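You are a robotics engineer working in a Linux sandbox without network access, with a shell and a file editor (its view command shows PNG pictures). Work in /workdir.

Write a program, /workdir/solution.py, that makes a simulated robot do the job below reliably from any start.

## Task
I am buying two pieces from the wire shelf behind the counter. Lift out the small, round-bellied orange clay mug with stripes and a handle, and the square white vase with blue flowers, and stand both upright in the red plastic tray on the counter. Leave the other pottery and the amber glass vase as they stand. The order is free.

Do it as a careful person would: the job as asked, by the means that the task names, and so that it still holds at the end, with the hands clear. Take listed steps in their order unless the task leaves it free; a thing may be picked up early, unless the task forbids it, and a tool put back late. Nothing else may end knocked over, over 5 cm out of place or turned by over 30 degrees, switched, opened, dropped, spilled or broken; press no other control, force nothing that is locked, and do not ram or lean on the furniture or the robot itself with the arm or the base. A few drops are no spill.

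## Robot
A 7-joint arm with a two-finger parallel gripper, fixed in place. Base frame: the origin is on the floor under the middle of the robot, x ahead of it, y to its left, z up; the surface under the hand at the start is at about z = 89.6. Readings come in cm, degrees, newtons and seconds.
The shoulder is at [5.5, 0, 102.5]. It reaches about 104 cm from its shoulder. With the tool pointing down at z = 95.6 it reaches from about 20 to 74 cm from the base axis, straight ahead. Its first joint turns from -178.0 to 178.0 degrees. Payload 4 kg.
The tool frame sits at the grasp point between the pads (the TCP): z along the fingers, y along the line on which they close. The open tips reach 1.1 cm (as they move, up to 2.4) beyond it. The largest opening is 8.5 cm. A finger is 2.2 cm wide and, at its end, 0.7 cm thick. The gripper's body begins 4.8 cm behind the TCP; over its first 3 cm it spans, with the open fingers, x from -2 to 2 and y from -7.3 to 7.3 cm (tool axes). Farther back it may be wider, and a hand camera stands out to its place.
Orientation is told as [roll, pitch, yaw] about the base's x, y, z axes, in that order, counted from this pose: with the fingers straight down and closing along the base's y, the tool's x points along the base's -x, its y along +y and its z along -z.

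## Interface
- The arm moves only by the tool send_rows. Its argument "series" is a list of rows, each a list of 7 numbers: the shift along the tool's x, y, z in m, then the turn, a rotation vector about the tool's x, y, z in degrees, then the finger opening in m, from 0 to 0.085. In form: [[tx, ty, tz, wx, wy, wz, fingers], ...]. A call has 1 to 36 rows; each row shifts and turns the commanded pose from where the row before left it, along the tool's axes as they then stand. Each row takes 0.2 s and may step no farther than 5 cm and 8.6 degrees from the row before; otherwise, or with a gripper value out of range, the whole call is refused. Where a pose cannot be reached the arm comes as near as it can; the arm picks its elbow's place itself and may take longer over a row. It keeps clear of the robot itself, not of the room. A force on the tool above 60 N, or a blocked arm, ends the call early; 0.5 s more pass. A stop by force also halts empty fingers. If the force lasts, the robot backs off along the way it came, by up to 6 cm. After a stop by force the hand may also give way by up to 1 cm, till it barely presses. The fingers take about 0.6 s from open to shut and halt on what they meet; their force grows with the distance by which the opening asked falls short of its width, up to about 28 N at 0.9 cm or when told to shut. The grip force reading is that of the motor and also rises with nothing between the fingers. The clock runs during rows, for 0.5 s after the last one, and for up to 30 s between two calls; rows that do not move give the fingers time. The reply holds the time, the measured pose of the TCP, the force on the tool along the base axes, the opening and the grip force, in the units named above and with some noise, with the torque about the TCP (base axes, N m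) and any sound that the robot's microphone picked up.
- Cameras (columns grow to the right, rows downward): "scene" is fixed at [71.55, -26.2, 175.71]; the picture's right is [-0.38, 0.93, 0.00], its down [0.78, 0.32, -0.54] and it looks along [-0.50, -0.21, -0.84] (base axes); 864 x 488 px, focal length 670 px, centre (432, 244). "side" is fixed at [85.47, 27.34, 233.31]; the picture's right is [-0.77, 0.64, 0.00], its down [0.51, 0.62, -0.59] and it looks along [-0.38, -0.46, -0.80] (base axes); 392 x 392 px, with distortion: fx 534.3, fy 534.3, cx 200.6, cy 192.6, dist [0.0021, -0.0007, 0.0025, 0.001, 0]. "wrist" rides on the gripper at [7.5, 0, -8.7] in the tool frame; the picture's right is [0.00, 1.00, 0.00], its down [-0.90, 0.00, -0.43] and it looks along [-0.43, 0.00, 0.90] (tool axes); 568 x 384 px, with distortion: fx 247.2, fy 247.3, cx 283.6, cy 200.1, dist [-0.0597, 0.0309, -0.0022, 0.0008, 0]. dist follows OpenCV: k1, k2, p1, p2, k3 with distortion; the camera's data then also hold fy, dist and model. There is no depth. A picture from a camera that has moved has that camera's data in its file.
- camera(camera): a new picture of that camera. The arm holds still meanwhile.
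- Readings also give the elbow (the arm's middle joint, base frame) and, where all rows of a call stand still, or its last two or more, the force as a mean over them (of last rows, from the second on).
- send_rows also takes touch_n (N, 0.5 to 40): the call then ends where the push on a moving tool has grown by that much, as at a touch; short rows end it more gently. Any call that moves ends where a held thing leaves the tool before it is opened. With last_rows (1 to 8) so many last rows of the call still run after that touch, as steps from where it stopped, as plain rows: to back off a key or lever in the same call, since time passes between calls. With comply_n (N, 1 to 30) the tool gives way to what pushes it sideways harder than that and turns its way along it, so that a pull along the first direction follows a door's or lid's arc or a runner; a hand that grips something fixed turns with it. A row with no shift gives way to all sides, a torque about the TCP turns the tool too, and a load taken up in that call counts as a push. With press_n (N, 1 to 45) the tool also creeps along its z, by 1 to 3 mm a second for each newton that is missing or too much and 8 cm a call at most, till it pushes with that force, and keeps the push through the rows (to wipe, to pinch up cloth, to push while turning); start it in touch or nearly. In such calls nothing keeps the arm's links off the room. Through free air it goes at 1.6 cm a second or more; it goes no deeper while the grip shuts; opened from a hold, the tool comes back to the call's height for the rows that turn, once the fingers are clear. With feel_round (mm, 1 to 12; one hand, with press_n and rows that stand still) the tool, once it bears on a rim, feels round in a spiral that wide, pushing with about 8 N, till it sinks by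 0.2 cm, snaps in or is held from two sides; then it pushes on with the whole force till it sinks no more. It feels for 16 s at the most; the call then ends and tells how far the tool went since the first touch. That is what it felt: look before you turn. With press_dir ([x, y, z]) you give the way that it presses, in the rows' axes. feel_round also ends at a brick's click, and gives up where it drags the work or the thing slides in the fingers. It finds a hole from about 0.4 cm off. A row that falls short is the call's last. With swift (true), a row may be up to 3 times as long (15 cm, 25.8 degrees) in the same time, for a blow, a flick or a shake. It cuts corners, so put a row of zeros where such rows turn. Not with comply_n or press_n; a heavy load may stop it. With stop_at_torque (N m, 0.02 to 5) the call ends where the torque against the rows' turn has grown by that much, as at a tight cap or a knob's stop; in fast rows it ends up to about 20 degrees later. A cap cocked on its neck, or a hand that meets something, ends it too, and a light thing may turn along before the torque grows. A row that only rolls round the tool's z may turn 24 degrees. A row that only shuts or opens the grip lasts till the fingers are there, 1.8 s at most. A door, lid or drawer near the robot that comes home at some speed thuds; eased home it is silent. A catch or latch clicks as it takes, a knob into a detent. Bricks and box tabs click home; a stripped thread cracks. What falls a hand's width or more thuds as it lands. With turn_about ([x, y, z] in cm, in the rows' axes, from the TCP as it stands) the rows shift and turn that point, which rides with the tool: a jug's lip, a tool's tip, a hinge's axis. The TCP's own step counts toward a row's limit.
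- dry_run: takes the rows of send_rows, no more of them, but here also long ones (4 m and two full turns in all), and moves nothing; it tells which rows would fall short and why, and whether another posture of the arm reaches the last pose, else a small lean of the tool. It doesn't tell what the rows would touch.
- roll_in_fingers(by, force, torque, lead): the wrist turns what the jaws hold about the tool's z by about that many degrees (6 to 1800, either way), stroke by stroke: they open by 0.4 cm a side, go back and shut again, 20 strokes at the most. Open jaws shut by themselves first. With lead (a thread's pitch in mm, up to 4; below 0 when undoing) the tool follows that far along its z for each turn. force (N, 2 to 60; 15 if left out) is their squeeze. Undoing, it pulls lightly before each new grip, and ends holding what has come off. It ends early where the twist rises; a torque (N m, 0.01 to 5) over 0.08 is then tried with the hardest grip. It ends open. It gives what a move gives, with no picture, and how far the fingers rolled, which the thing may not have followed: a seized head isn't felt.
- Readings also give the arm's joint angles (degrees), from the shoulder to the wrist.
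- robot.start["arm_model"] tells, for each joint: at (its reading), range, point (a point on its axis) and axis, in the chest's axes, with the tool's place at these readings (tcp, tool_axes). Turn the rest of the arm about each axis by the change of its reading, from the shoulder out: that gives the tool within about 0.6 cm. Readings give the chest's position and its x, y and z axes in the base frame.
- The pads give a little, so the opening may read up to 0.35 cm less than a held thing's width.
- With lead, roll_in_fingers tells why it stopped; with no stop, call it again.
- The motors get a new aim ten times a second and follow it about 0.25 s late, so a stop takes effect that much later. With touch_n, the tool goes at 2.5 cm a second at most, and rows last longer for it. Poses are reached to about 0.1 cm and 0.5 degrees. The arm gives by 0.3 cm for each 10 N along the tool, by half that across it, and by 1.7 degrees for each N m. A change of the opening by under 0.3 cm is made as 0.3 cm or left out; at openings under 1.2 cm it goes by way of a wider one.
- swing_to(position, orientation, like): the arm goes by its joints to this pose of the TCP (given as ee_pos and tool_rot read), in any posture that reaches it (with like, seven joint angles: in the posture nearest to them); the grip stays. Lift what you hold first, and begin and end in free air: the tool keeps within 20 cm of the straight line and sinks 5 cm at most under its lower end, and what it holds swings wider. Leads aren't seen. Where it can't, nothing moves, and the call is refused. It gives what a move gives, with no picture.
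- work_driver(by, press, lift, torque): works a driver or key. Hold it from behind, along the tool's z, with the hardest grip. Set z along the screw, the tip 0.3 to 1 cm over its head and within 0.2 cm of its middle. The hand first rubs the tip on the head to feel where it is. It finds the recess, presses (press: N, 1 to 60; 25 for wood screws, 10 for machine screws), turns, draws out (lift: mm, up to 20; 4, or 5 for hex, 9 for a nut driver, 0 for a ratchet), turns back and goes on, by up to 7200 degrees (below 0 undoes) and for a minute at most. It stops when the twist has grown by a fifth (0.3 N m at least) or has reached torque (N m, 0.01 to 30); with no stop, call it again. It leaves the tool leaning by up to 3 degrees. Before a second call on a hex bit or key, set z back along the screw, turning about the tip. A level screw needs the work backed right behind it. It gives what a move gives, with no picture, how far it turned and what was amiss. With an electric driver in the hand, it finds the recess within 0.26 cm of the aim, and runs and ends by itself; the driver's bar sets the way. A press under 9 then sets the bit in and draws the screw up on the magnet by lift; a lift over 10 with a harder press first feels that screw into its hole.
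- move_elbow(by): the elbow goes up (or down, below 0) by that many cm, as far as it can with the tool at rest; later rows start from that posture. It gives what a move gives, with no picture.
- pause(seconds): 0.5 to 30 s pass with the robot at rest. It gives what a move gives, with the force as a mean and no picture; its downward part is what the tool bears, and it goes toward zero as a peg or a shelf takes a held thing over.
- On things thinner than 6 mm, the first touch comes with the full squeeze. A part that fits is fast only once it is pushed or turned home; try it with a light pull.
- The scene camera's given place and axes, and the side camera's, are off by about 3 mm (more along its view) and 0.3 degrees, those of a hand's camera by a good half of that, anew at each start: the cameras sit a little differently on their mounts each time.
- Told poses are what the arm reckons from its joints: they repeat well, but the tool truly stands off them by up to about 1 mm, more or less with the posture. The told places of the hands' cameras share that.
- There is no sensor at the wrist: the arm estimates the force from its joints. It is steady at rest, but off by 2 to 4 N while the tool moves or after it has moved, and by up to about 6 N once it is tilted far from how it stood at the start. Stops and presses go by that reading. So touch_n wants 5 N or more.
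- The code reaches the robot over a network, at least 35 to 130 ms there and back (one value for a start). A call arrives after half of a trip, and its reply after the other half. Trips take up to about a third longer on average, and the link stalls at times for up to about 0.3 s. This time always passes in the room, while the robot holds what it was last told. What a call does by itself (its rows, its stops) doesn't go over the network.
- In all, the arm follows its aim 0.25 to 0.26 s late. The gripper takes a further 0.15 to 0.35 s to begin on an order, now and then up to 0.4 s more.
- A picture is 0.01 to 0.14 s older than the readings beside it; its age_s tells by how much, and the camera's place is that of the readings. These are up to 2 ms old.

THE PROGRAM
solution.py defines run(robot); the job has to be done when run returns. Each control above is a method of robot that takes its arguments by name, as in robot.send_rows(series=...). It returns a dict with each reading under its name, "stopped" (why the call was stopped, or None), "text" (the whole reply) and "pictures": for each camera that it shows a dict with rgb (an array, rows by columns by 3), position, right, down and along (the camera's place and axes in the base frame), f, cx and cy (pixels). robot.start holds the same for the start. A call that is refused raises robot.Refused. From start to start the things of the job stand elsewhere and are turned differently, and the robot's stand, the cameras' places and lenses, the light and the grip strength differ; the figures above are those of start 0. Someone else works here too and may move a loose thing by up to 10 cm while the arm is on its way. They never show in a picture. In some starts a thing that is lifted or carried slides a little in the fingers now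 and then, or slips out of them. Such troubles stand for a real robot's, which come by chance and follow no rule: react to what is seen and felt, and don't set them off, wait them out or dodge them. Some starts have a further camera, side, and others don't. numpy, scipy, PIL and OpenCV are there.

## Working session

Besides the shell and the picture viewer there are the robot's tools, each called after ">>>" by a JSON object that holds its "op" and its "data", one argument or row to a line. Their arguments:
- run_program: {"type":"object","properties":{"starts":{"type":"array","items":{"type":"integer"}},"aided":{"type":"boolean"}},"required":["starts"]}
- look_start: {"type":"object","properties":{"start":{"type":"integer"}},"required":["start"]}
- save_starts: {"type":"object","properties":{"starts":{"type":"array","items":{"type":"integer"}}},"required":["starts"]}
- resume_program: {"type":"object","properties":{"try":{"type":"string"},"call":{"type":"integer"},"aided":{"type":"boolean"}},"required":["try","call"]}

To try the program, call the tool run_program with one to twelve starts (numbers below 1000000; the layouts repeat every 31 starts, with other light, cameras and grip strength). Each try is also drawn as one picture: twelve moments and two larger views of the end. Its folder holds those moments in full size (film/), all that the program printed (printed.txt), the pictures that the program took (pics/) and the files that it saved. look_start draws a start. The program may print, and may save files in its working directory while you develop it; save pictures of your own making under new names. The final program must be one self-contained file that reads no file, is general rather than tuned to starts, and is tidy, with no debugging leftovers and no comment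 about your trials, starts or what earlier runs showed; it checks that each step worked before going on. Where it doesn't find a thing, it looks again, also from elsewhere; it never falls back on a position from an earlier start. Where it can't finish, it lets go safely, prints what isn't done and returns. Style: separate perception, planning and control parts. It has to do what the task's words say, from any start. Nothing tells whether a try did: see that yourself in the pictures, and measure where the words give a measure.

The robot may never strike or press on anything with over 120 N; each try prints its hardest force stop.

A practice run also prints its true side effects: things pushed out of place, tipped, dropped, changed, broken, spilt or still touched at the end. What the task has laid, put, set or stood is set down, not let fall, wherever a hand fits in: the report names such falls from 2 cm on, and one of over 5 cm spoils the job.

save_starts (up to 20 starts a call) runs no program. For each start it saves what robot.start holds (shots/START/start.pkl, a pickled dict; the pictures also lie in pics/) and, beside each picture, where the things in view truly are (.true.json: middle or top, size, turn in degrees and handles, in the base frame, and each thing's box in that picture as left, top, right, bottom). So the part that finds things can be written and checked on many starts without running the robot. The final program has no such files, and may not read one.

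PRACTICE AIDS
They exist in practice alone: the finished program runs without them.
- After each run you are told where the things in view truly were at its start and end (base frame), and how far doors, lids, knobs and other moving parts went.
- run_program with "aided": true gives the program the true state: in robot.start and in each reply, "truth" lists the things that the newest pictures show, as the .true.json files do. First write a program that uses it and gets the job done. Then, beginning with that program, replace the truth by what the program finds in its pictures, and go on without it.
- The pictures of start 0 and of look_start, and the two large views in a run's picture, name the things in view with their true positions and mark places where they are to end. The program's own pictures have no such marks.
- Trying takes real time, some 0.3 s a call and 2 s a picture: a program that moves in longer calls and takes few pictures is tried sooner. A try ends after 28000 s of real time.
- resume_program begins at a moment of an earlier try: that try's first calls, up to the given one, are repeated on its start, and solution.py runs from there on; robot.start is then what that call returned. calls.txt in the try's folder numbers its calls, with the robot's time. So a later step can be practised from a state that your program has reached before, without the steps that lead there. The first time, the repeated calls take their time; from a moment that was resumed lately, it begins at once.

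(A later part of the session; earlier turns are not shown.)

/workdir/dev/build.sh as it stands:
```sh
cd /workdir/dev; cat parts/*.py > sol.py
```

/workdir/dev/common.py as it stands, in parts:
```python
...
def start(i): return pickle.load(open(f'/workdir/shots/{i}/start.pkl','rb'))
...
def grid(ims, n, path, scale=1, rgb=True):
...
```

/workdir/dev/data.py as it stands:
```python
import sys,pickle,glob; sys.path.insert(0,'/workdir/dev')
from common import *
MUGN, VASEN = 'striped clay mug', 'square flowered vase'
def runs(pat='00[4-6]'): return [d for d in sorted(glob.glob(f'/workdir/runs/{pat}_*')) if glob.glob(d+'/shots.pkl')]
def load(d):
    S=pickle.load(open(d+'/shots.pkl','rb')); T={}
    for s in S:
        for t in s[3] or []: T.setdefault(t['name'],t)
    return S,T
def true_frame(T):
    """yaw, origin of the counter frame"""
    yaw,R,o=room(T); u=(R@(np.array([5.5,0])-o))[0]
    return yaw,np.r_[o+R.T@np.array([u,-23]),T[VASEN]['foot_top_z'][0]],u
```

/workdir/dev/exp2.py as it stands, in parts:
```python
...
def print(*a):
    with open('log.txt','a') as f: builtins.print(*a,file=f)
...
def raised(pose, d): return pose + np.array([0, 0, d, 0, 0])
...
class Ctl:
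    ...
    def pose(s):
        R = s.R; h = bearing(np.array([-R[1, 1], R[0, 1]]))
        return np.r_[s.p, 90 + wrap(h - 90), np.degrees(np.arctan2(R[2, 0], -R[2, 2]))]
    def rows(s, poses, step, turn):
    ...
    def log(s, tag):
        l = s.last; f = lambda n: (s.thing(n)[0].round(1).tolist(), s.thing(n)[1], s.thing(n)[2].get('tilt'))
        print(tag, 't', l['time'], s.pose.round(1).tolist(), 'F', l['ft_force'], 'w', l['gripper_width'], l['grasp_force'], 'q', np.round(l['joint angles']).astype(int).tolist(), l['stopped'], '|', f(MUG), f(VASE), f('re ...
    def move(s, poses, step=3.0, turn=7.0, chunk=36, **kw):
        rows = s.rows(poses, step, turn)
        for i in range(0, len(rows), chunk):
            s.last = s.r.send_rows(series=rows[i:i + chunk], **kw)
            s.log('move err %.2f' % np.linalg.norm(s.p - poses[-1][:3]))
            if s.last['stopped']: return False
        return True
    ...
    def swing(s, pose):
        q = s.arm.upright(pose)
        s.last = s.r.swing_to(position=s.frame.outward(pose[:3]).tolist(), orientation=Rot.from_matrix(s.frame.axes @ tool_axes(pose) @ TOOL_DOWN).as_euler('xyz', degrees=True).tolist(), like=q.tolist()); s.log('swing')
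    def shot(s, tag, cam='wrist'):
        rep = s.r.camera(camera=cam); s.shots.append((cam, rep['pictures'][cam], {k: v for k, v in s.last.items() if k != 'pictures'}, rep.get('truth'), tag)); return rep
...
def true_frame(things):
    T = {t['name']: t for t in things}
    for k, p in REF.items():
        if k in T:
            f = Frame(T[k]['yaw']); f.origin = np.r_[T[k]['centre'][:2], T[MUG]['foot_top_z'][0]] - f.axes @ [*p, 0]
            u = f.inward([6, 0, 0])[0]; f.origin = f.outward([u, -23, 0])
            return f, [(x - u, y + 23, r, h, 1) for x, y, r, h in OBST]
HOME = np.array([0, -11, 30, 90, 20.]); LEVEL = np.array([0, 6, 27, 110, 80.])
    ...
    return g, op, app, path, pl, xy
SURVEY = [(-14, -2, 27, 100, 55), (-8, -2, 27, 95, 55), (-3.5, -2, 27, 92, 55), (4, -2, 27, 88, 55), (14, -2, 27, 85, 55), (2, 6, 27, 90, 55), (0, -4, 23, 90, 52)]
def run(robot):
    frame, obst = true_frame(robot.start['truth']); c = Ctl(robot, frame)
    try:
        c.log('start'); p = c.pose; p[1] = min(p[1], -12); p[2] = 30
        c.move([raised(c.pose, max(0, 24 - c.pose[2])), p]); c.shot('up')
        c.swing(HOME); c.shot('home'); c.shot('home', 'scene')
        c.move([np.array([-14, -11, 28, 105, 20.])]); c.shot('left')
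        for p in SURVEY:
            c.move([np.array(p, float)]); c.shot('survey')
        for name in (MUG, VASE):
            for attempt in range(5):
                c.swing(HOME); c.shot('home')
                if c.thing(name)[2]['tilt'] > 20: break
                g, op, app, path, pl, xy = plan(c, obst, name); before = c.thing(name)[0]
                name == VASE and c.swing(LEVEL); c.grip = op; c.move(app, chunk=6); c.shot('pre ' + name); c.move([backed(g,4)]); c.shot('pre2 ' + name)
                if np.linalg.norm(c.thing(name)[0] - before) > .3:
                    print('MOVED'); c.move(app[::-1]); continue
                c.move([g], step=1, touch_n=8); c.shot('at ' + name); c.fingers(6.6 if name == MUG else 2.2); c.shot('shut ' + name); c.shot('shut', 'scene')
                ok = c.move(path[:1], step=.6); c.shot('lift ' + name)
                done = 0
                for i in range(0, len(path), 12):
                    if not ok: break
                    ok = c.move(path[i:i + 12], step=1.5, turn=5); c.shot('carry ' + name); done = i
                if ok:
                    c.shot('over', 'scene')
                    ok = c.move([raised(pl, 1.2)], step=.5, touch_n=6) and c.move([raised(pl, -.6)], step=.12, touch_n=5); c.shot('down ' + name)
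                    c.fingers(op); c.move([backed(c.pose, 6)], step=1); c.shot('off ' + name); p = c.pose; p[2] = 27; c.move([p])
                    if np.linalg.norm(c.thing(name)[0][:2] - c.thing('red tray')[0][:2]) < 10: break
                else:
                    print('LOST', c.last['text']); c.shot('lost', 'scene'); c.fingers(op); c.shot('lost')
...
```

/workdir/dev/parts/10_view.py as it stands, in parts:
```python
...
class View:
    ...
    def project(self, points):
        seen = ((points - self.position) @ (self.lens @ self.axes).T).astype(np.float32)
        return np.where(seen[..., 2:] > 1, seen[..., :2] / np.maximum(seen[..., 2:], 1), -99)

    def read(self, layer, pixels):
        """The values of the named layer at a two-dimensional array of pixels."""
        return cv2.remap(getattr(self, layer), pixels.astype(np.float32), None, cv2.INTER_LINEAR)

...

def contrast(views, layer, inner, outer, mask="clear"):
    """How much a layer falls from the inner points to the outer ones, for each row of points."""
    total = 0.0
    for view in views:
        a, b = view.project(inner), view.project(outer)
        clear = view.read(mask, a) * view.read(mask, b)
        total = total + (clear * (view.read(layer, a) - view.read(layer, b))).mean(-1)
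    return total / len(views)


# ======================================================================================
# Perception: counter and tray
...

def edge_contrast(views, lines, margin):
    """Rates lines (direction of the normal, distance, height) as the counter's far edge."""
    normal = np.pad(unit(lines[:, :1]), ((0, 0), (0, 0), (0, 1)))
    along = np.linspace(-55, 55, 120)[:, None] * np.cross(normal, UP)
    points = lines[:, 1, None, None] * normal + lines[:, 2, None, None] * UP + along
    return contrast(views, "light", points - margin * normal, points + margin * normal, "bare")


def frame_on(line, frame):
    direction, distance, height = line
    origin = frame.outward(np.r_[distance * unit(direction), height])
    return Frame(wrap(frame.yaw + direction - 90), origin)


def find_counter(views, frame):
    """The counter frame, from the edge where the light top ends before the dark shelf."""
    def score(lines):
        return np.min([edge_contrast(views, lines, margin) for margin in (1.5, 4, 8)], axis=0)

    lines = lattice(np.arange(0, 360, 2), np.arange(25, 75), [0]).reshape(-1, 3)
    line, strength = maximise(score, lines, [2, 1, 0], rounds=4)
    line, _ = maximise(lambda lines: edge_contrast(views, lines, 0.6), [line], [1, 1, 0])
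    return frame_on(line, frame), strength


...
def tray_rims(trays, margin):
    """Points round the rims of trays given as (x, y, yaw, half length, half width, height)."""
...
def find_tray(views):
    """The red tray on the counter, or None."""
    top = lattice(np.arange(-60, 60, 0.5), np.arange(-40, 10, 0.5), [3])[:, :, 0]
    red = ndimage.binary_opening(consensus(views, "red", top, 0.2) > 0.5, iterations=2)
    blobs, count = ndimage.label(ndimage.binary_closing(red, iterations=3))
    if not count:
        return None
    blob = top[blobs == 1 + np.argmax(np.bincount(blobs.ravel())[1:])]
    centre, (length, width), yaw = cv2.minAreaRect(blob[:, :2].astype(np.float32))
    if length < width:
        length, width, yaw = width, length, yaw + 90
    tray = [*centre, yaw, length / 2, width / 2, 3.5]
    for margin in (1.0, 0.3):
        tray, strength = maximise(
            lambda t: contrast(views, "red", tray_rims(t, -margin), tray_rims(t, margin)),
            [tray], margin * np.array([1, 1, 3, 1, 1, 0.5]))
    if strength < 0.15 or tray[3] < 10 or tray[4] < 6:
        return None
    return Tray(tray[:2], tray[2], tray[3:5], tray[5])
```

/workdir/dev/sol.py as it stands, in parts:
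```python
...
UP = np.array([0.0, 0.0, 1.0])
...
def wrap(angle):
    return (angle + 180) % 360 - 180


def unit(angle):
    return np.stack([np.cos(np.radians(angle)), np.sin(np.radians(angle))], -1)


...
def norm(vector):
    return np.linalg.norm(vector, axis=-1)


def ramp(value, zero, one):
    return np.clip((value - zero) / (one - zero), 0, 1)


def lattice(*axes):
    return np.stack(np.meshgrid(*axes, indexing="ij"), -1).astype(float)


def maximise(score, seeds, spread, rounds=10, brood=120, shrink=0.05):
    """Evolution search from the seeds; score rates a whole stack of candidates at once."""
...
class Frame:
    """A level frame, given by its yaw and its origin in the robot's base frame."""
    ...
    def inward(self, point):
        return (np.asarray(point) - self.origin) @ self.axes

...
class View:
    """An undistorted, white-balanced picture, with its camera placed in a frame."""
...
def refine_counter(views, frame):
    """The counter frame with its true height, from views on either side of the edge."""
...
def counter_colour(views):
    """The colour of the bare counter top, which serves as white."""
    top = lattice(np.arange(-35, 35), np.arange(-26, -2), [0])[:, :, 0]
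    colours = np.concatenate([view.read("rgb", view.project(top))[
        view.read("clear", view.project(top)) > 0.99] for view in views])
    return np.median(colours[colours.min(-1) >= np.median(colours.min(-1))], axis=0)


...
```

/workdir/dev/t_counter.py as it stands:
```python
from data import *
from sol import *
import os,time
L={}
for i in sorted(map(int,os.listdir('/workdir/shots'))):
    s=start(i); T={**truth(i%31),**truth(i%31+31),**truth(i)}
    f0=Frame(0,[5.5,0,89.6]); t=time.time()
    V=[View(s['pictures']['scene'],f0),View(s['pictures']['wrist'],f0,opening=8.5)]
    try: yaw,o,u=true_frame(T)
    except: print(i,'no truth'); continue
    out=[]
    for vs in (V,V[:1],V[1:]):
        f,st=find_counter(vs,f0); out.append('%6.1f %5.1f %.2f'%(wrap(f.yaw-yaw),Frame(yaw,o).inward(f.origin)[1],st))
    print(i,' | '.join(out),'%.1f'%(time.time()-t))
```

```bash
cd /workdir/dev; python - <<'E'
f='parts/10_view.py'; t=open(f).read()
a=t.index('def contrast('); b=t.index('# =====',a)
t=t[:a]+'''def contrast(views, layer, inner, outer, mask="clear"):
    """How much a layer falls from the inner points to the outer ones, per view and point."""
    falls = []
    for view in views:
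        a, b = view.project(inner), view.project(outer)
        clear = view.read(mask, a) * view.read(mask, b)
        falls.append(clear * (view.read(layer, a) - view.read(layer, b)))
    return np.array(falls)


'''+t[b:]
a=t.index('def edge_contrast('); b=t.index('def frame_on')
t=t[:a]+'''def edge_contrast(views, lines, *margins):
    """Rates lines (direction of the normal, distance, height) as the counter's far edge."""
    normal = np.pad(unit(lines[:, :1]), ((0, 0), (0, 0), (0, 1)))
    along = np.linspace(-55, 55, 120)[:, None] * np.cross(normal, UP)
    points = lines[:, 1, None, None] * normal + lines[:, 2, None, None] * UP + along
    falls = [contrast(views, "light", points - m * normal, points + m * normal, "bare")
             for m in margins]
    return np.mean(np.maximum(np.min(falls, axis=0), 0), axis=(0, 2))


'''+t[b:]
a=t.index('    def score(lines):'); b=t.index('    return frame_on(line, frame), strength')
t=t[:a]+'''    lines = lattice(np.arange(0, 360, 2), np.arange(25, 75), [0]).reshape(-1, 3)
    lines = lines[np.argsort(-edge_contrast(views, lines, 1.5, 4))[:200]]
    line, strength = maximise(lambda lines: edge_contrast(views, lines, 0.8, 2.5, 6), lines,
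                              [2, 1, 0], brood=300)
'''+t[b:]
t=t.replace('''            lambda t: contrast(views, "red", tray_rims(t, -margin), tray_rims(t, margin)),
''','''            lambda trays: contrast(views, "red", tray_rims(trays, -margin),
                                   tray_rims(trays, margin)).mean((0, 2)),
''')
open(f,'w').write(t)
E
sh build.sh; python t_counter.py | awk '{printf "%s%s", $0, (NR%2?"  ##  ":"\n")}' | tr -s ' '
```

```text
0 -0.6 -1.1 0.08 | -1.3 -1.2 0.10 | 2.1 -1.1 0.07 1.2 ## 1 0.0 -0.6 0.21 | 0.3 -0.8 0.27 | 1.1 0.1 0.17 1.1
2 0.4 -0.5 0.19 | 0.6 -0.4 0.21 | 0.1 -0.6 0.18 1.0 ## 3 0.8 -0.4 0.18 | 1.1 -0.6 0.19 | 0.8 -0.3 0.18 1.0
4 -0.5 -0.8 0.10 | 0.9 -0.7 0.12 | -1.7 -1.4 0.09 1.1 ## 5 0.2 -0.3 0.14 | 0.2 -0.4 0.16 | 0.4 0.3 0.13 1.0
6 0.1 -1.2 0.15 | 0.4 -1.9 0.20 | 0.9 -0.4 0.13 1.0 ## 7 0.2 -0.2 0.17 | 0.0 0.6 0.26 | 1.8 -1.2 0.12 1.0
8 0.6 -0.7 0.16 | 1.4 -1.0 0.18 | 1.7 -0.6 0.15 1.0 ## 9 -0.5 0.5 0.17 | -0.3 0.5 0.21 | -0.7 0.4 0.14 1.0
10 0.9 -0.9 0.19 | 0.9 -0.9 0.24 | -0.8 -1.6 0.15 1.0 ## 11 0.3 -0.9 0.27 | 0.4 -1.0 0.36 | 0.3 -0.9 0.18 1.0
12 -0.4 -0.2 0.08 | -0.3 -0.2 0.14 | -1.2 7.7 0.04 1.0 ## 13 0.2 -0.5 0.12 | -26.3 0.7 0.15 | -0.9 0.2 0.13 1.0
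14 1.0 0.3 0.10 | 7.5 -1.9 0.11 | 1.2 0.0 0.11 1.0 ## 15 1.3 0.0 0.11 | 1.1 0.2 0.15 | 0.9 -0.4 0.09 1.0
16 0.6 -0.5 0.08 | -30.6 -0.3 0.12 | -0.5 0.2 0.07 1.1 ## 17 no truth
18 -0.3 -0.4 0.18 | -0.3 -0.4 0.20 | -1.3 -0.3 0.17 1.0 ## 19 -0.2 0.2 0.16 | -0.2 1.0 0.24 | -0.4 0.2 0.13 1.0
31 -0.3 -0.3 0.11 | -0.4 -0.2 0.17 | 6.8 -2.0 0.07 1.0 ## 32 0.0 -0.6 0.26 | 0.2 -0.5 0.33 | 1.3 -0.8 0.19 0.9
33 -0.1 -0.7 0.17 | 0.4 -0.4 0.18 | -0.2 -0.8 0.17 1.0 ## 34 0.3 -1.0 0.11 | -0.4 -1.3 0.12 | 0.1 -0.5 0.12 1.0
35 -0.2 -0.9 0.14 | 0.1 -1.1 0.19 | 1.3 -0.2 0.11 1.0 ## 36 0.0 -0.6 0.14 | 0.6 -0.9 0.18 | 0.3 0.3 0.16 1.0
37 0.6 -0.7 0.19 | 0.6 -0.7 0.24 | 0.1 -0.0 0.16 0.9 ## 38 0.1 -0.2 0.11 | -0.9 -0.1 0.15 | 0.8 -0.3 0.08 0.9
39 -0.0 -1.4 0.14 | 1.0 -2.1 0.18 | -1.7 -1.4 0.10 1.0 ## 40 -0.5 0.4 0.21 | -0.5 0.3 0.26 | -0.6 0.7 0.18 1.0
41 0.1 -0.7 0.13 | -0.6 -0.8 0.14 | 90.6 -46.4 0.16 1.0 ## 42 0.5 -0.7 0.22 | 0.6 -0.8 0.33 | -0.2 -1.1 0.13 1.0
43 -0.1 -0.3 0.19 | -0.2 0.1 0.19 | 0.0 -0.3 0.19 1.0 ## 44 0.5 0.3 0.09 | 7.8 -2.3 0.13 | 90.6 -42.6 0.11 1.0
45 1.2 -0.3 0.11 | 1.1 0.0 0.16 | 0.0 0.2 0.07 1.0 ## 46 0.8 -0.2 0.10 | 0.6 0.1 0.13 | 1.4 -0.1 0.07 1.1
47 -0.2 -0.4 0.13 | 0.2 -1.1 0.15 | -0.5 -0.1 0.12 1.0 ## 48 no truth
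49 -0.3 -1.1 0.19 | -0.3 -1.1 0.23 | -0.4 -0.8 0.15 1.0 ## 50 -0.1 0.1 0.12 | 0.5 0.3 0.16 | 89.2 -49.4 0.14 0.9
```

```bash
cd /workdir/dev; python - <<'E'
f='parts/10_view.py'; t=open(f).read()
t=t.replace('''    return np.mean(np.maximum(np.min(falls, axis=0), 0), axis=(0, 2))
''','''    support = np.maximum(np.min(falls, axis=0), 0).mean(-1)
    return np.sqrt(support).mean(0) ** 2
''')
open(f,'w').write(t)
E
sh build.sh; sed -i 's/for vs in (V,V\[:1\],V\[1:\])/for vs in (V,)/' t_counter.py; python t_counter.py | tr -s ' ' | tr '\n' '|'
python - <<'E'
t=open('/workdir/dev/exp2.py').read()
a=t.index('SURVEY = [')
t=t[:a]+'''
def run(robot):
    T=list(robot.start['truth'])
    frame, obst = true_frame(T); c = Ctl(robot, frame); c.log=lambda tag: print(tag,c.last['time'],c.pose.round(1),c.q.round(),c.last['stopped'])
    try:
        p = c.pose; p[1] = min(p[1], -12); p[2] = 30
        c.move([raised(c.pose, max(0, 24 - c.pose[2])), p])
        c.swing(HOME); c.shot('home'); c.shot('home', 'scene')
        c.move([np.array([0, -20, 30, 90, 10.])]); c.shot('back')
        for x in (16, 4, -8, -20, -32):
            c.move([np.array([x, -9, 28, 90 - .5 * x, 25.])]); c.shot('down')
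        for x in (-34, -30, -24, -20, -14, -10, -4, 0, 6, 10, 16, 20):
            c.move([np.array([x, -5, 27, 90, 58.])]); c.shot('front')
        left = obst[-3][0] + 16
        for x in (20, 16, 10, 6, 0, -4, -10, -14, -20, -24, -30, -34):
            if x > left: c.move([np.array([x, 11, 28, 90, 50.])]); c.shot('deep')
        c.move([np.array([0, 11, 28, 90, 50.]), HOME]); c.last = robot.move_elbow(by=20); c.log('elbow'); print(c.last['text']); c.swing(HOME)
        print(robot.dry_run(series=c.rows([np.array([0, 11, 28, 90, 50.])], 3, 7)))
        print(robot.dry_run(series=c.rows([np.array([0, 60, 28, 90, 0.])], 3, 7)))
    finally:
        pickle.dump(c.shots, open('shots.pkl', 'wb'))
'''
open('/workdir/solution.py','w').write(t)
E
```

```text
0 -0.6 -1.1 0.08 0.6|1 1.3 -0.3 0.21 0.5|2 0.4 -0.5 0.19 0.5|3 0.8 -0.4 0.18 0.5|4 -0.4 -0.8 0.10 0.5|5 0.2 -0.3 0.14 0.5|6 -0.1 -1.0 0.15 0.5|7 0.2 -0.2 0.16 0.4|8 0.7 -0.7 0.16 0.5|9 -0.5 0.5 0.17 0.5|10 -0.0 -1.2 0.19 0.5|11 0.3 -0.9 0.26 0.5|12 -0.4 -0.2 0.08 0.5|13 0.2 -0.5 0.12 0.5|14 1.0 0.3 0.10 0.5|15 1.3 0.0 0.11 0.5|16 0.6 -0.5 0.08 0.5|17 no truth|18 -0.3 -0.4 0.18 0.5|19 -0.2 0.2 0.16 0.5|31 -0.3 -0.3 0.11 0.5|32 0.1 -0.6 0.25 0.5|33 -0.1 -0.7 0.17 0.5|34 0.3 -1.0 0.11 0.5|35 -0.2 -0.9 0.14 0.5|36 0.0 -0.6 0.14 0.5|37 0.6 -0.7 0.19 0.5|38 0.0 -0.2 0.11 0.6|39 -0.0 -1.4 0.13 0.5|40 -0.6 0.5 0.21 0.5|41 0.1 -0.7 0.13 0.5|42 0.1 -0.9 0.21 0.5|43 -0.1 -0.3 0.19 0.5|44 0.5 0.3 0.09 0.4|45 0.2 -0.2 0.10 0.4|46 0.8 -0.2 0.09 0.5|47 -0.2 -0.4 0.13 0.5|48 no truth|49 -0.3 -1.1 0.18 0.5|50 -0.1 0.1 0.12 0.5|
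```

>>> {"op": "run_program", "data": {
  "starts": [0,2,3,7,8,13,14,15,19,35],
  "aided": true
}}

```text
start 0: the program ran to its end; ended at 64 s after 69 calls; force stops 0; side effects: none; picture: runs/009_start0/film.png
truly, at the start (base frame, cm): striped clay mug middle [51.0, -58.7, 93.8], turned -8.0 degrees; red tray top [23.4, -42.0, 90.0], turned 178.0 degrees; square flowered vase middle [29.3, -80.8, 97.8], turned -167.0 degrees; plastic serving tray middle [23.4, -42.0, 91.4], turned 178.0 degrees; sugar bowl lid middle [17.3, -71.9, 98.9], turned 177.0 degrees; sugar bowl middle [17.3, -71.9, 93.7], turned 177.0 degrees; stacked side plate middle [-24.8, -60.2, 91.8], turned 177.0 degrees; stacked side plate middle [-24.8, -60.2, 91.2], turned 177.0 degrees; stacked side plate middle [-24.8, -60.2, 90.5], turned 177.0 degrees
truly, at the end (base frame, cm): striped clay mug middle [51.0, -58.7, 93.8], turned -8.0 degrees; red tray top [23.4, -42.0, 90.0], turned 178.0 degrees; square flowered vase middle [29.3, -80.8, 97.8], turned -167.0 degrees; plastic serving tray middle [23.4, -42.0, 91.4], turned 178.0 degrees; stacked dinner plate middle [-2.4, -64.9, 148.7], turned 177.0 degrees; stacked dinner plate middle [-2.4, -64.9, 149.4], turned 177.0 degrees; stacked dinner plate middle [-2.4, -64.9, 150.0], turned 177.0 degrees; stacked dinner plate middle [-2.4, -64.9, 150.7], turned 177.0 degrees; sugar bowl lid middle [17.3, -71.9, 98.9], turned 177.0 degrees
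truly, parts that move: shopping basket left handle turns from 90 (shut) to -12 (open) degrees: 90 at the start, 90 to 90 on the way, 90 at the end

start 2: the program ran to its end; ended at 54 s after 61 calls; force stops 0; side effects: none; picture: runs/009_start2/film.png
truly, at the start (base frame, cm): striped clay mug middle [29.2, 45.7, 95.1], turned -131.0 degrees; red tray top [40.0, 9.7, 91.3], turned 71.0 degrees; square flowered vase middle [56.4, 58.0, 99.3], turned -30.0 degrees; amber glass vase middle [11.5, 46.2, 99.8], turned -41.0 degrees; tureen lid middle [36.0, 70.5, 107.2], turned 4.0 degrees
truly, at the end (base frame, cm): striped clay mug middle [29.2, 45.7, 95.1], turned -131.0 degrees; red tray top [40.0, 9.7, 91.3], turned 71.0 degrees; square flowered vase middle [56.4, 58.0, 99.3], turned -30.0 degrees; amber glass vase middle [11.5, 46.2, 99.8], turned -41.0 degrees; plastic serving tray middle [40.0, 9.7, 92.6], turned 71.0 degrees; sugar bowl lid middle [52.7, 47.2, 100.4], turned -41.0 degrees; sugar bowl middle [52.7, 47.2, 95.2], turned -41.0 degrees

start 3: the program ran to its end; ended at 52 s after 61 calls; force stops 0; side effects: none; picture: runs/009_start3/film.png
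truly, at the start (base frame, cm): striped clay mug middle [34.2, 54.0, 94.1], turned -51.0 degrees; red tray top [31.1, 12.1, 90.3], turned 165.0 degrees; square flowered vase middle [44.2, 39.1, 98.1], turned 72.0 degrees; amber glass vase middle [21.4, 47.6, 98.5], turned -51.0 degrees; plastic serving tray middle [31.1, 12.1, 91.5], turned 165.0 degrees
truly, at the end (base frame, cm): striped clay mug middle [34.2, 54.0, 94.1], turned -51.0 degrees; red tray top [31.1, 12.1, 90.3], turned 165.0 degrees; square flowered vase middle [44.2, 39.1, 98.1], turned 72.0 degrees; plastic serving tray middle [31.1, 12.1, 91.5], turned 165.0 degrees; amber glass vase middle [21.4, 47.6, 98.5], turned -51.0 degrees; sugar bowl lid middle [62.2, 41.3, 99.7], turned -51.0 degrees; sugar bowl middle [62.2, 41.3, 94.3], turned -51.0 degrees

start 7: the program ran to its end; ended at 54 s after 65 calls; force stops 0; side effects: none; picture: runs/009_start7/film.png
truly, at the start (base frame, cm): striped clay mug middle [30.4, 59.8, 93.9], turned -59.0 degrees; red tray top [22.7, 25.0, 90.0], turned -121.0 degrees; square flowered vase middle [72.4, 48.1, 98.1], turned -54.0 degrees; plastic serving tray middle [22.7, 25.0, 91.4], turned -121.0 degrees; sugar bowl lid middle [56.5, 47.4, 99.2], turned -50.0 degrees; sugar bowl middle [56.5, 47.4, 93.9], turned -50.0 degrees; amber glass vase middle [15.6, 53.0, 98.6], turned -50.0 degrees
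truly, at the end (base frame, cm): striped clay mug middle [30.4, 59.8, 93.9], turned -59.0 degrees; red tray top [22.7, 25.0, 90.0], turned -121.0 degrees; square flowered vase middle [72.4, 48.1, 98.1], turned -54.0 degrees; plastic serving tray middle [22.7, 25.0, 91.4], turned -121.0 degrees; sugar bowl lid middle [56.5, 47.4, 99.2], turned -50.0 degrees; amber glass vase middle [15.6, 53.0, 98.6], turned -50.0 degrees; sugar bowl middle [56.5, 47.4, 93.9], turned -50.0 degrees

start 8: the program ran to its end; ended at 54 s after 63 calls; force stops 0; side effects: none; picture: runs/009_start8/film.png
truly, at the start (base frame, cm): striped clay mug middle [34.4, 42.0, 93.4], turned 54.0 degrees; red tray top [30.9, 8.4, 89.6], turned 57.0 degrees; square flowered vase middle [44.3, 64.3, 97.6], turned -25.0 degrees; amber glass vase middle [7.1, 49.1, 98.0], turned -41.0 degrees; plastic serving tray middle [30.9, 8.4, 91.0], turned 57.0 degrees; sugar bowl lid middle [48.4, 50.0, 99.0], turned -41.0 degrees; sugar bowl middle [48.4, 50.0, 93.6], turned -41.0 degrees; tureen lid middle [31.7, 73.4, 107.9], turned 4.0 degrees
truly, at the end (base frame, cm): striped clay mug middle [34.4, 42.0, 93.4], turned 54.0 degrees; red tray top [30.9, 8.4, 89.6], turned 57.0 degrees; square flowered vase middle [44.3, 64.3, 97.6], turned -25.0 degrees; plastic serving tray middle [30.9, 8.4, 91.0], turned 57.0 degrees; amber glass vase middle [7.1, 49.1, 98.0], turned -41.0 degrees; sugar bowl lid middle [48.4, 50.0, 99.0], turned -41.0 degrees; sugar bowl middle [48.4, 50.0, 93.6], turned -41.0 degrees; stacked dinner plate middle [59.7, 32.4, 148.5], turned -41.0 degrees

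start 13: the program ran to its end; ended at 56 s after 61 calls; force stops 0; side effects: none; picture: runs/009_start13/film.png
truly, at the start (base frame, cm): striped clay mug middle [26.9, 52.9, 94.7], turned -53.0 degrees; red tray top [22.8, 23.3, 90.9], turned -136.0 degrees; square flowered vase middle [50.7, 58.1, 99.3], turned -28.0 degrees; plastic serving tray middle [22.8, 23.3, 92.3], turned -136.0 degrees; sugar bowl lid middle [54.2, 43.5, 100.0], turned -44.0 degrees; sugar bowl middle [54.2, 43.5, 94.8], turned -44.0 degrees; stacked dinner plate middle [64.7, 25.4, 149.7], turned -44.0 degrees; stacked dinner plate middle [64.7, 25.4, 150.3], turned -44.0 degrees; stacked dinner plate middle [64.7, 25.4, 151.0], turned -44.0 degrees; stacked dinner plate middle [64.7, 25.4, 151.6], turned -44.0 degrees; stacked side plate middle [78.6, 7.4, 92.9], turned -44.0 degrees; stacked side plate middle [78.6, 7.4, 92.3], turned -44.0 degrees; stacked side plate middle [78.6, 7.4, 91.6], turned -44.0 degrees
truly, at the end (base frame, cm): striped clay mug middle [26.9, 52.9, 94.7], turned -53.0 degrees; red tray top [22.8, 23.3, 90.9], turned -136.0 degrees; square flowered vase middle [50.7, 58.1, 99.3], turned -28.0 degrees; plastic serving tray middle [22.8, 23.3, 92.3], turned -136.0 degrees; amber glass vase middle [12.9, 44.5, 99.8], turned -44.0 degrees; sugar bowl lid middle [54.2, 43.5, 100.0], turned -44.0 degrees; sugar bowl middle [54.2, 43.5, 94.8], turned -44.0 degrees

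start 14: the program ran to its end; ended at 57 s after 63 calls; force stops 0; side effects: none; picture: runs/009_start14/film.png
truly, at the start (base frame, cm): striped clay mug middle [16.1, 60.9, 94.7], turned -38.0 degrees; red tray top [24.6, 26.5, 90.9], turned 33.0 degrees; square flowered vase middle [46.2, 65.2, 99.2], turned -24.0 degrees; amber glass vase middle [9.5, 48.9, 99.7], turned -40.0 degrees; plastic serving tray middle [24.6, 26.5, 92.2], turned 33.0 degrees
truly, at the end (base frame, cm): striped clay mug middle [16.1, 60.9, 94.7], turned -38.0 degrees; red tray top [24.6, 26.5, 90.9], turned 33.0 degrees; square flowered vase middle [46.2, 65.2, 99.2], turned -24.0 degrees; plastic serving tray middle [24.6, 26.5, 92.2], turned 33.0 degrees; amber glass vase middle [9.5, 48.9, 99.7], turned -40.0 degrees; sugar bowl lid middle [50.7, 50.9, 100.2], turned -40.0 degrees; sugar bowl middle [50.7, 50.9, 94.9], turned -40.0 degrees

start 15: the program ran to its end; ended at 57 s after 65 calls; force stops 0; side effects: none; picture: runs/009_start15/film.png
truly, at the start (base frame, cm): striped clay mug middle [14.1, 61.3, 93.6], turned -133.0 degrees; red tray top [25.4, 20.2, 89.8], turned -83.0 degrees; square flowered vase middle [44.6, 65.0, 97.8], turned -27.0 degrees; amber glass vase middle [7.0, 50.7, 98.3], turned -43.0 degrees; plastic serving tray middle [25.4, 20.2, 91.1], turned -83.0 degrees; sugar bowl lid middle [48.3, 50.6, 98.9], turned -43.0 degrees; sugar bowl middle [48.3, 50.6, 93.7], turned -43.0 degrees; tureen lid middle [32.2, 74.4, 106.5], turned 3.0 degrees; flowered tureen middle [32.3, 74.3, 96.8], turned 2.0 degrees; small apple canister lid middle [22.8, 55.6, 74.9], turned -43.0 degrees
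truly, at the end (base frame, cm): striped clay mug middle [14.1, 61.3, 93.6], turned -133.0 degrees; red tray top [25.4, 20.2, 89.8], turned -83.0 degrees; square flowered vase middle [44.6, 65.0, 97.8], turned -27.0 degrees; plastic serving tray middle [25.4, 20.2, 91.1], turned -83.0 degrees; sugar bowl lid middle [48.3, 50.6, 98.9], turned -43.0 degrees; amber glass vase middle [7.0, 50.7, 98.3], turned -43.0 degrees; sugar bowl middle [48.3, 50.6, 93.7], turned -43.0 degrees

start 19: the program ran to its end; ended at 52 s after 61 calls; force stops 0; side effects: none; picture: runs/009_start19/film.png
truly, at the start (base frame, cm): striped clay mug middle [62.2, 23.2, 94.0], turned -85.0 degrees; red tray top [44.7, -13.6, 90.2], turned -44.0 degrees; square flowered vase middle [91.3, -8.7, 98.5], turned -55.0 degrees; plastic serving tray middle [44.7, -13.6, 91.6], turned -44.0 degrees; amber glass vase middle [48.1, 28.0, 99.0], turned -84.0 degrees; sugar bowl lid middle [78.8, 0.5, 99.5], turned -84.0 degrees
truly, at the end (base frame, cm): striped clay mug middle [62.2, 23.2, 94.0], turned -85.0 degrees; red tray top [44.7, -13.6, 90.2], turned -44.0 degrees; square flowered vase middle [91.3, -8.7, 98.5], turned -55.0 degrees; amber glass vase middle [48.1, 28.0, 99.0], turned -84.0 degrees; plastic serving tray middle [44.7, -13.6, 91.6], turned -44.0 degrees; sugar bowl lid middle [78.8, 0.5, 99.5], turned -84.0 degrees; sugar bowl middle [78.8, 0.5, 94.1], turned -84.0 degrees

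start 35: the program ran to its end; ended at 56 s after 65 calls; force stops 0; side effects: none; picture: runs/009_start35/film.png
truly, at the start (base frame, cm): striped clay mug middle [34.4, 46.8, 94.1], turned 49.0 degrees; red tray top [40.0, 13.2, 90.3], turned 131.0 degrees; square flowered vase middle [52.7, 62.5, 98.2], turned -32.0 degrees; amber glass vase middle [14.0, 51.7, 98.7], turned -48.0 degrees; plastic serving tray middle [40.0, 13.2, 91.6], turned 131.0 degrees; sugar bowl lid middle [55.0, 47.7, 99.7], turned -48.0 degrees; sugar bowl middle [55.0, 47.7, 94.3], turned -48.0 degrees
truly, at the end (base frame, cm): striped clay mug middle [34.4, 46.8, 94.1], turned 49.0 degrees; red tray top [40.0, 13.2, 90.3], turned 131.0 degrees; square flowered vase middle [52.7, 62.5, 98.2], turned -32.0 degrees; plastic serving tray middle [40.0, 13.2, 91.6], turned 131.0 degrees; sugar bowl lid middle [55.0, 47.7, 99.7], turned -48.0 degrees; amber glass vase middle [14.0, 51.7, 98.7], turned -48.0 degrees; sugar bowl middle [55.0, 47.7, 94.3], turned -48.0 degrees; stacked dinner plate middle [64.2, 28.9, 149.2], turned -48.0 degrees; stacked dinner plate middle [64.2, 28.9, 149.9], turned -48.0 degrees
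```

```bash
cd /workdir; sed -n '2,10p;20,24p' runs/009_start0/log.txt | cut -c1-150; tail -n 22 runs/009_start0/log.txt | grep -v -E '^(chest|moment|ft_|tool_rot|grasp|gripper)' | cut -c1-900
cd dev; cat > parts/20_map.py <<'E'
# ======================================================================================
# Perception: what stands in the way
# ======================================================================================

def stereo_layer(view):
    """Colour with its fine detail stressed, and the mask as a fourth channel."""
    tone = np.sqrt(np.maximum(view.rgb, 0))
    return np.dstack([3 * tone - 2 * cv2.GaussianBlur(tone, (0, 0), 4), view.clear])


def surface_points(view, partners):
    """The points that a view shows, by sweeping a level plane through it and its partners."""
    rows, columns = view.clear.shape
    rays = np.linalg.inv(view.lens @ view.axes)
    own, layers = stereo_layer(view), [stereo_layer(other) for other in partners]
    nearness = np.linspace(0.3, 2.8, 90) / view.position[2]
    costs = []
    for near in nearness:
        misfits = []
        for other, layer in zip(partners, layers):
            shear = np.eye(3) + near * np.outer(other.position - view.position, UP)
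            warped = cv2.warpPerspective(layer, other.lens @ other.axes @ shear @ rays,
                                         (columns, rows), flags=cv2.WARP_INVERSE_MAP | cv2.INTER_LINEAR)
            misfit = np.minimum(cv2.transform(cv2.absdiff(own, warped), np.ones((1, 4))), 0.5)
            misfits.append(cv2.blur(misfit, (5, 5))[::2, ::2])
        costs.append(np.sort(misfits, axis=0)[:(len(partners) + 1) // 2].mean(0))
    costs = smooth_costs(np.stack(costs, -1))
    best = np.clip(costs.argmin(-1), 1, len(nearness) - 2)
    before, least, after = (np.take_along_axis(costs, best[..., None] + k, -1)[..., 0]
                            for k in (-1, 0, 1))
    level = best + np.clip((before - after) / (2 * (before + after - 2 * least) + 1e-6), -1, 1)
    pixels = lattice(np.arange(0, rows, 2), np.arange(0, columns, 2), [1])[:, :, 0, [1, 0, 2]]
    ways = pixels @ rays.T
    drop = 1 / np.interp(level, np.arange(len(nearness)), nearness)
    points = view.position + ways * (drop / np.maximum(-ways[..., 2], 0.05))[..., None]
    return points, view.clear[::2, ::2] > 0


def smooth_costs(costs, slope=0.03, jump=0.5):
    """Semi-global matching: neighbouring pixels prefer neighbouring depths."""
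    total = np.zeros_like(costs)
    for axis in (0, 1):
        for way in (1, -1):
            carried = np.zeros_like(costs.swapaxes(0, axis)[0])
            for cost, out in zip(costs.swapaxes(0, axis)[::way], total.swapaxes(0, axis)[::way]):
                carried -= carried.min(-1, keepdims=True)
                beside = cv2.erode(carried, np.ones((1, 3), np.uint8)) + slope
                carried = cost + np.minimum(np.minimum(carried, beside), jump)
                out += carried
    return total


E
sh build.sh; cat >> data.py <<'E'
def setup(d, tags=None):
    """views in the estimated counter frame, truth in that frame"""
    import sol
    S,T=load(d); yaw,o,u=true_frame(T); f=sol.Frame(yaw+.7,o+[.4,.4,.8])
    W=[s for s in S if s[0]=='wrist']
    mk=lambda L,f,w=255.:[sol.View(s[1],f,w,s[2]['gripper_width']) for s in L]
    first=[s for s in W[:7] if s[4] in('home','back','down','up','left')]
    white=255*sol.counter_colour(mk(first,f)); f,st=sol.refine_counter(mk(first,f,white),f)
    if tags: W=[s for s in W if s[4].split()[0] in tags]
    V=mk(W,f,white)
    for v,s in zip(V,W): v.tag=s[4]; v.truth={t['name']:t for t in s[3]}; v.state=s[2]
    return V,T,f,sol.Frame(yaw,o),u
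E
cat > t_st.py <<'E'
from data import *
from sol import *
import time
ims=[]
for d in ['009_start0','009_start7','009_start14']:
    V,T,f,tf,u=setup('/workdir/runs/'+d)
    print(d,round(wrap(f.yaw-tf.yaw),2),tf.inward(f.origin).round(2))
    for tag,i in (('front',3),('deep',5)):
        R=[v for v in V if v.tag==tag]; t=time.time()
        P,ok=surface_points(R[i],[R[j] for j in (i-2,i-1,i+1,i+2)])
        h=cv2.applyColorMap((ramp(P[...,2],-8,24)*255*ok).astype(np.uint8),cv2.COLORMAP_TURBO)[...,::-1]
        ims+=[np.clip(R[i].rgb*210,0,255),h]
    print(time.time()-t)
grid(ims,4,'v/a.png',.75)
E
python t_st.py
```

```text
swing 6.4 [  0.  -11.   30.   90.2  19.9] [-89.  -6.   3.  88.   0.  78.   0.] None
move err 0.03 7.7 [ -0.  -20.   30.   89.6  10.3] [-92. -11.   1.  90.   0.  91.  -0.] None
move err 0.10 9.8 [16.  -8.9 28.  82.2 24.5] [-99.  -2.  22.  90.  -7.  69.  21.] None
move err 0.06 11.3 [ 4.  -9.  28.  87.9 25.4] [-93.  -7.   6.  95.  -1.  67.   5.] None
move err 0.05 13.0 [-8.  -9.  28.  94.3 25. ] [-84.  -6.  -5.  94.   3.  68. -10.] None
move err 0.15 15.2 [-19.9  -8.9  28.   99.6  24.9] [-74.   1. -15.  87.  11.  69. -26.] None
move err 0.07 16.8 [-32.1  -9.   28.  106.2  24.8] [-65.  12. -24.  76.  20.  73. -37.] None
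move err 0.05 18.7 [-34.   -5.   27.   89.9  58.2] [-39.  12. -12.  98.  67.  60. -96.] None
move err 0.05 19.9 [-30.   -5.   27.   89.9  57.9] [-42.   8. -10. 104.  66.  56. -95.] None
move err 0.08 35.4 [20.  -5.  27.1 90.1 58.1] [-64. -16.  64. 117. -43.  29.  71.] None
move err 0.09 37.3 [20.  11.  27.9 90.2 49.7] [-73.  24.  73.  89. -69.  60.  70.] None
move err 0.05 38.4 [16.  11.  28.  89.7 50.1] [-62.  22.  78.  92. -66.  54.  66.] None
move err 0.04 39.7 [10.  11.  28.  90.1 50.5] [-48.  20.  84.  96. -63.  48.  61.] None
move err 0.04 40.7 [ 6.  11.  28.  90.1 49.8] [-39.  21.  88.  97. -60.  46.  54.] None
move err 0.05 45.0 [-14.   11.   28.   90.2  50. ] [-14.  36. 100.  94. -57.  47.  29.] None
move err 0.14 46.8 [-19.9  11.   28.   90.1  50. ] [-11.  41. 101.  89. -57.  50.  21.] None
move err 0.09 47.9 [-24.1  11.   28.   90.   50. ] [-10.  45. 100.  85. -56.  52.  14.] None
move err 0.11 48.9 [-29.9  11.   27.9  89.9  50. ] [-10.  50. 101.  78. -55.  56.   6.] None
move err 0.06 49.9 [-34.  11.  28.  90.  50.] [-10.  52. 100.  72. -54.  59.  -1.] None
move err 0.08 54.3 [ -0.1 -11.   30.   89.8  20.2] [ -4.  24. 129.  90. -32.  89.  36.] None
elbow 56.8 [ -0.  -11.   30.   89.9  20. ] [ 46.   9. 151.  89.  -9.  79.  12.] None
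time: 56.8
ee_pos: [4.1, -37.17, 119.47]
joint angles: [45.7, 8.9, 151.0, 89.3, -8.6, 78.8, 11.9]
elbow: [12.01, 3.59, 144.01]
out of reach, approached as far as the arm can: row 1
swing 64.2 [  0.  -11.   30.   90.1  19.8] [-92.  -6.   1.  88.   0.  78.   0.] None
{'stopped': None, 'text': 'every row is in reach', 'every row is in reach': '', 'truth': [{'name': 'striped clay mug', 'centre': [51.0, -58.7, 93.8], 'size': [10.4, 8.7, 8.4], 'yaw': -8.0, 'tilt': 0, 'foot_top_z': [89.5, 98.0]}, {'name': 'red tray', 'top': [23.4, -42.0, 90.0], 'size': [29.4, 15.6], 'yaw': 178.0}, {'name': 'square flowered vase', 'centre': [29.3, -80.8, 97.8], 'size': [6.5, 6.5, 16.4], 'yaw': -167.0, 'tilt': 0, 'foot_top_z': [89.5, 106.0]}, {'name': 'plastic serving tray', 'centre': [23.4, -42.0, 91.4], 'size': [31.7, 18.0, 3.7], 'yaw': 178.0, 'tilt': 0, 'foot_top_z': [89.5, 93.2]}, {'name': 'stacked dinner plate', 'centre': [-2.4, -64.9, 148.7], 'size': [22.9, 22.9, 2.3], 'yaw': 177.0, 'tilt': 0, 'foot_top_z': [147.5, 149.9]}, {'name': 'stacked dinner plate', 'centre': [-2.4, -64.9, 149.4], 'size': [22.9, 22.9, 2.3], 'yaw': 177.0, 'tilt': 0, 'foot_top_z': [148.2, 150.5]}
{'stopped': None, 'text': 'would fall short: row 10, 11, 12, 13, 14, 15, 16, 17, 18, 19, 20, 21, 22, 23, 24 (row 10: joint 4, 6 at its end (1 is at the shoulder); short by 3.0 cm and 1.0 degrees; no clear posture reaches the last pose from here)', 'would fall short': 'row 10, 11, 12, 13, 14, 15, 16, 17, 18, 19, 20, 21, 22, 23, 24 (row 10: joint 4, 6 at its end (1 is at the shoulder); short by 3.0 cm and 1.0 degrees; no clear posture reaches the last pose from here)', 'truth': [{'name': 'striped clay mug', 'centre': [51.0, -58.7, 93.8], 'size': [10.4, 8.7, 8.4], 'yaw': -8.0, 'tilt': 0, 'foot_top_z': [89.5, 98.0]}, {'name': 'red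 tray', 'top': [23.4, -42.0, 90.0], 'size': [29.4, 15.6], 'yaw': 178.0}, {'name': 'square flowered vase', 'centre': [29.3, -80.8, 97.8], 'size': [6.5, 6.5, 16.4], 'yaw': -167.0, 'tilt': 0, 'foot_top_z': [89.5, 106.0]}, {'name': 'plastic serving tray', 'centre': [23.
009_start0 -0.35 [-0.38 -0.39 -0.65]
1.061805009841919
009_start7 0.13 [-0.05  0.6  -9.99]
1.081486463546753
009_start14 0.21 [ 0.05  0.74 -8.37]
1.1090130805969238
```

View /workdir/dev/v/a.png

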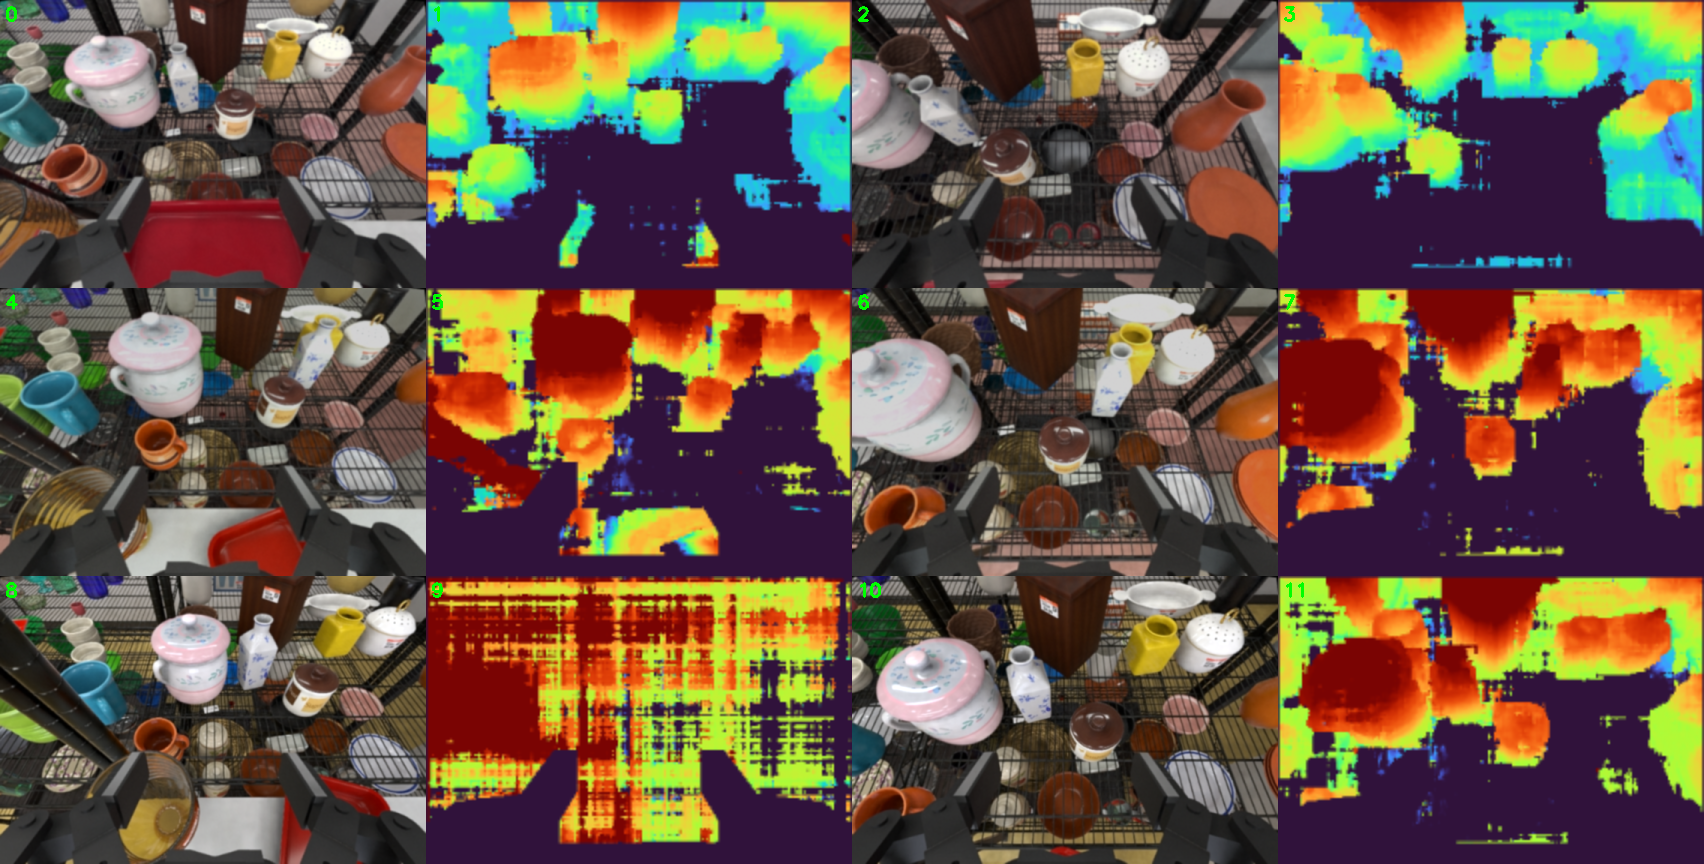

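```bash
cd /workdir/dev; python - <<'E'
from data import *
from sol import *
for d in ['009_start14','009_start7','009_start8']:
    S,T=load('/workdir/runs/'+d); yaw,o,u=true_frame(T); f=Frame(yaw,o)
    print(d)
    print([int(np.median(s[1]['rgb'][372:382,240:330,1])) for s in S if s[0]=='wrist'])
    print([int(s[1]['rgb'].mean()) for s in S if s[0]=='wrist'])
    print([int(255*counter_colour([View(s[1],f,opening=8.5)])[1]) for s in S if s[0]=='wrist' and s[4]!='deep'])
S,T=load('/workdir/runs/009_start14'); yaw,o,u=true_frame(T); f=Frame(yaw,o)
R=[s for s in S if s[4]=='front']
for s in R[:7]: print(f.inward(s[1]['position']).round(2),(s[1]['along']@f.axes).round(4),(s[1]['right']@f.axes).round(4),s[1]['age_s'])
sift=cv2.SIFT_create()
for d in ['009_start14','009_start7','009_start8','009_start0']:
  S,T=load('/workdir/runs/'+d); yaw,o,u=true_frame(T); f=Frame(yaw,o)
  R=[s for s in S if s[4] in('front','deep')]; V=[View(s[1],f,opening=8.5) for s in R]
  K=[sift.detectAndCompute((np.sqrt(v.rgb.mean(-1).clip(0,1))*255).astype(np.uint8),v.clear.astype(np.uint8)) for v in V]
  out=[]
  for i in range(len(V)-1):
    m=[a for a,b in cv2.BFMatcher().knnMatch(K[i][1],K[i+1][1],k=2) if a.distance<.7*b.distance]
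    ra=np.array([[*K[i][0][a.queryIdx].pt,1] for a in m])@np.linalg.inv(V[i].lens@V[i].axes).T; rb=np.array([[*K[i+1][0][a.trainIdx].pt,1] for a in m])@np.linalg.inv(V[i+1].lens@V[i+1].axes).T
    n=np.cross(ra,V[i+1].position-V[i].position); e=(n*rb).sum(1)/norm(n)/norm(rb)*247
    out.append('%.1f'%np.median(np.abs(e)))
  print(d,' '.join(out))
E
```

```text
009_start14
[29, 33, 28, 35, 35, 36, 35, 48, 55, 50, 49, 52, 50, 49, 50, 53, 49, 48, 45, 34, 37, 38, 38, 37, 41, 44, 39, 41]
[93, 137, 97, 98, 88, 94, 95, 76, 83, 80, 78, 82, 80, 79, 79, 84, 78, 78, 72, 72, 73, 70, 70, 67, 73, 81, 72, 74]
[185, 217, 186, 197, 185, 189, 200, 116, 120, 174, 171, 180, 174, 172, 174, 183, 170, 170, 159]
009_start7
[47, 45, 44, 40, 49, 52, 51, 54, 64, 80, 69, 74, 68, 70, 72, 68, 66, 59, 63, 47, 49, 49, 53, 55, 57, 52, 62, 60, 57]
[140, 174, 142, 118, 124, 125, 123, 127, 109, 117, 104, 111, 105, 110, 116, 118, 119, 114, 122, 98, 96, 92, 97, 101, 106, 97, 111, 108, 102]
[254, 254, 254, 229, 253, 254, 254, 254, 235, 253, 227, 223, 208, 243, 254, 254, 254, 245, 254]
009_start8
[43, 35, 41, 42, 46, 52, 47, 56, 57, 66, 74, 72, 64, 71, 74, 68, 71, 69, 69, 42, 46, 52, 62, 65, 59, 63, 58, 65]
[122, 146, 121, 110, 112, 121, 109, 109, 108, 111, 108, 106, 95, 104, 108, 100, 105, 102, 101, 82, 84, 86, 94, 96, 89, 94, 88, 97]
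[245, 232, 251, 233, 238, 254, 234, 244, 243, 254, 251, 245, 222, 242, 251, 232, 244, 237, 236]
[-33.56  -8.65  38.04] [ 0.0019  0.538  -0.843 ] [ 0.9999 -0.0061 -0.0016] 0.049
[-29.69  -8.58  38.  ] [-0.0019  0.5359 -0.8443] [ 1.0001e+00  3.3000e-03 -1.0000e-04] 0.042
[-23.57  -8.55  38.07] [-0.0042  0.5352 -0.8447] [ 1.      0.0056 -0.0014] 0.043
[-21.    -8.73  38.05] [ 0.0029  0.5437 -0.8393] [ 1.     -0.0032  0.0013] 0.055
[-21.03  -8.74  38.06] [ 0.0039  0.5437 -0.8392] [ 1.     -0.0042  0.002 ] 0.043
[-21.03  -8.74  38.06] [ 0.004   0.5436 -0.8392] [ 1.     -0.0041  0.002 ] 0.055
[-21.02  -8.73  38.05] [ 0.0039  0.5436 -0.8393] [ 1.     -0.0041  0.0019] 0.034
009_start14 0.2 0.2 0.2 0.1 nan 0.0 nan 0.0 0.0 nan 0.0 20.7 0.3 0.3 0.2 0.3 0.3 0.2 0.2 0.2
009_start7 1.2 0.6 0.3 0.3 0.2 0.5 0.3 0.3 0.5 0.3 0.4 18.5 0.5 0.3 0.3 0.7 0.7 0.5 0.4 0.1 0.3
009_start8 0.1 0.4 0.8 0.1 0.0 0.0 nan nan nan nan nan 56.5 0.4 0.3 0.2 0.2 0.3 0.2 0.3 0.3
009_start0 0.3 0.3 0.2 0.3 0.4 0.2 0.3 0.4 0.4 0.4 0.3 1.7 0.3 0.2 0.4 0.2 0.3 0.3 0.3 0.3 0.2 0.3 0.2<stdin>:21: RuntimeWarning: invalid value encountered in divide
```

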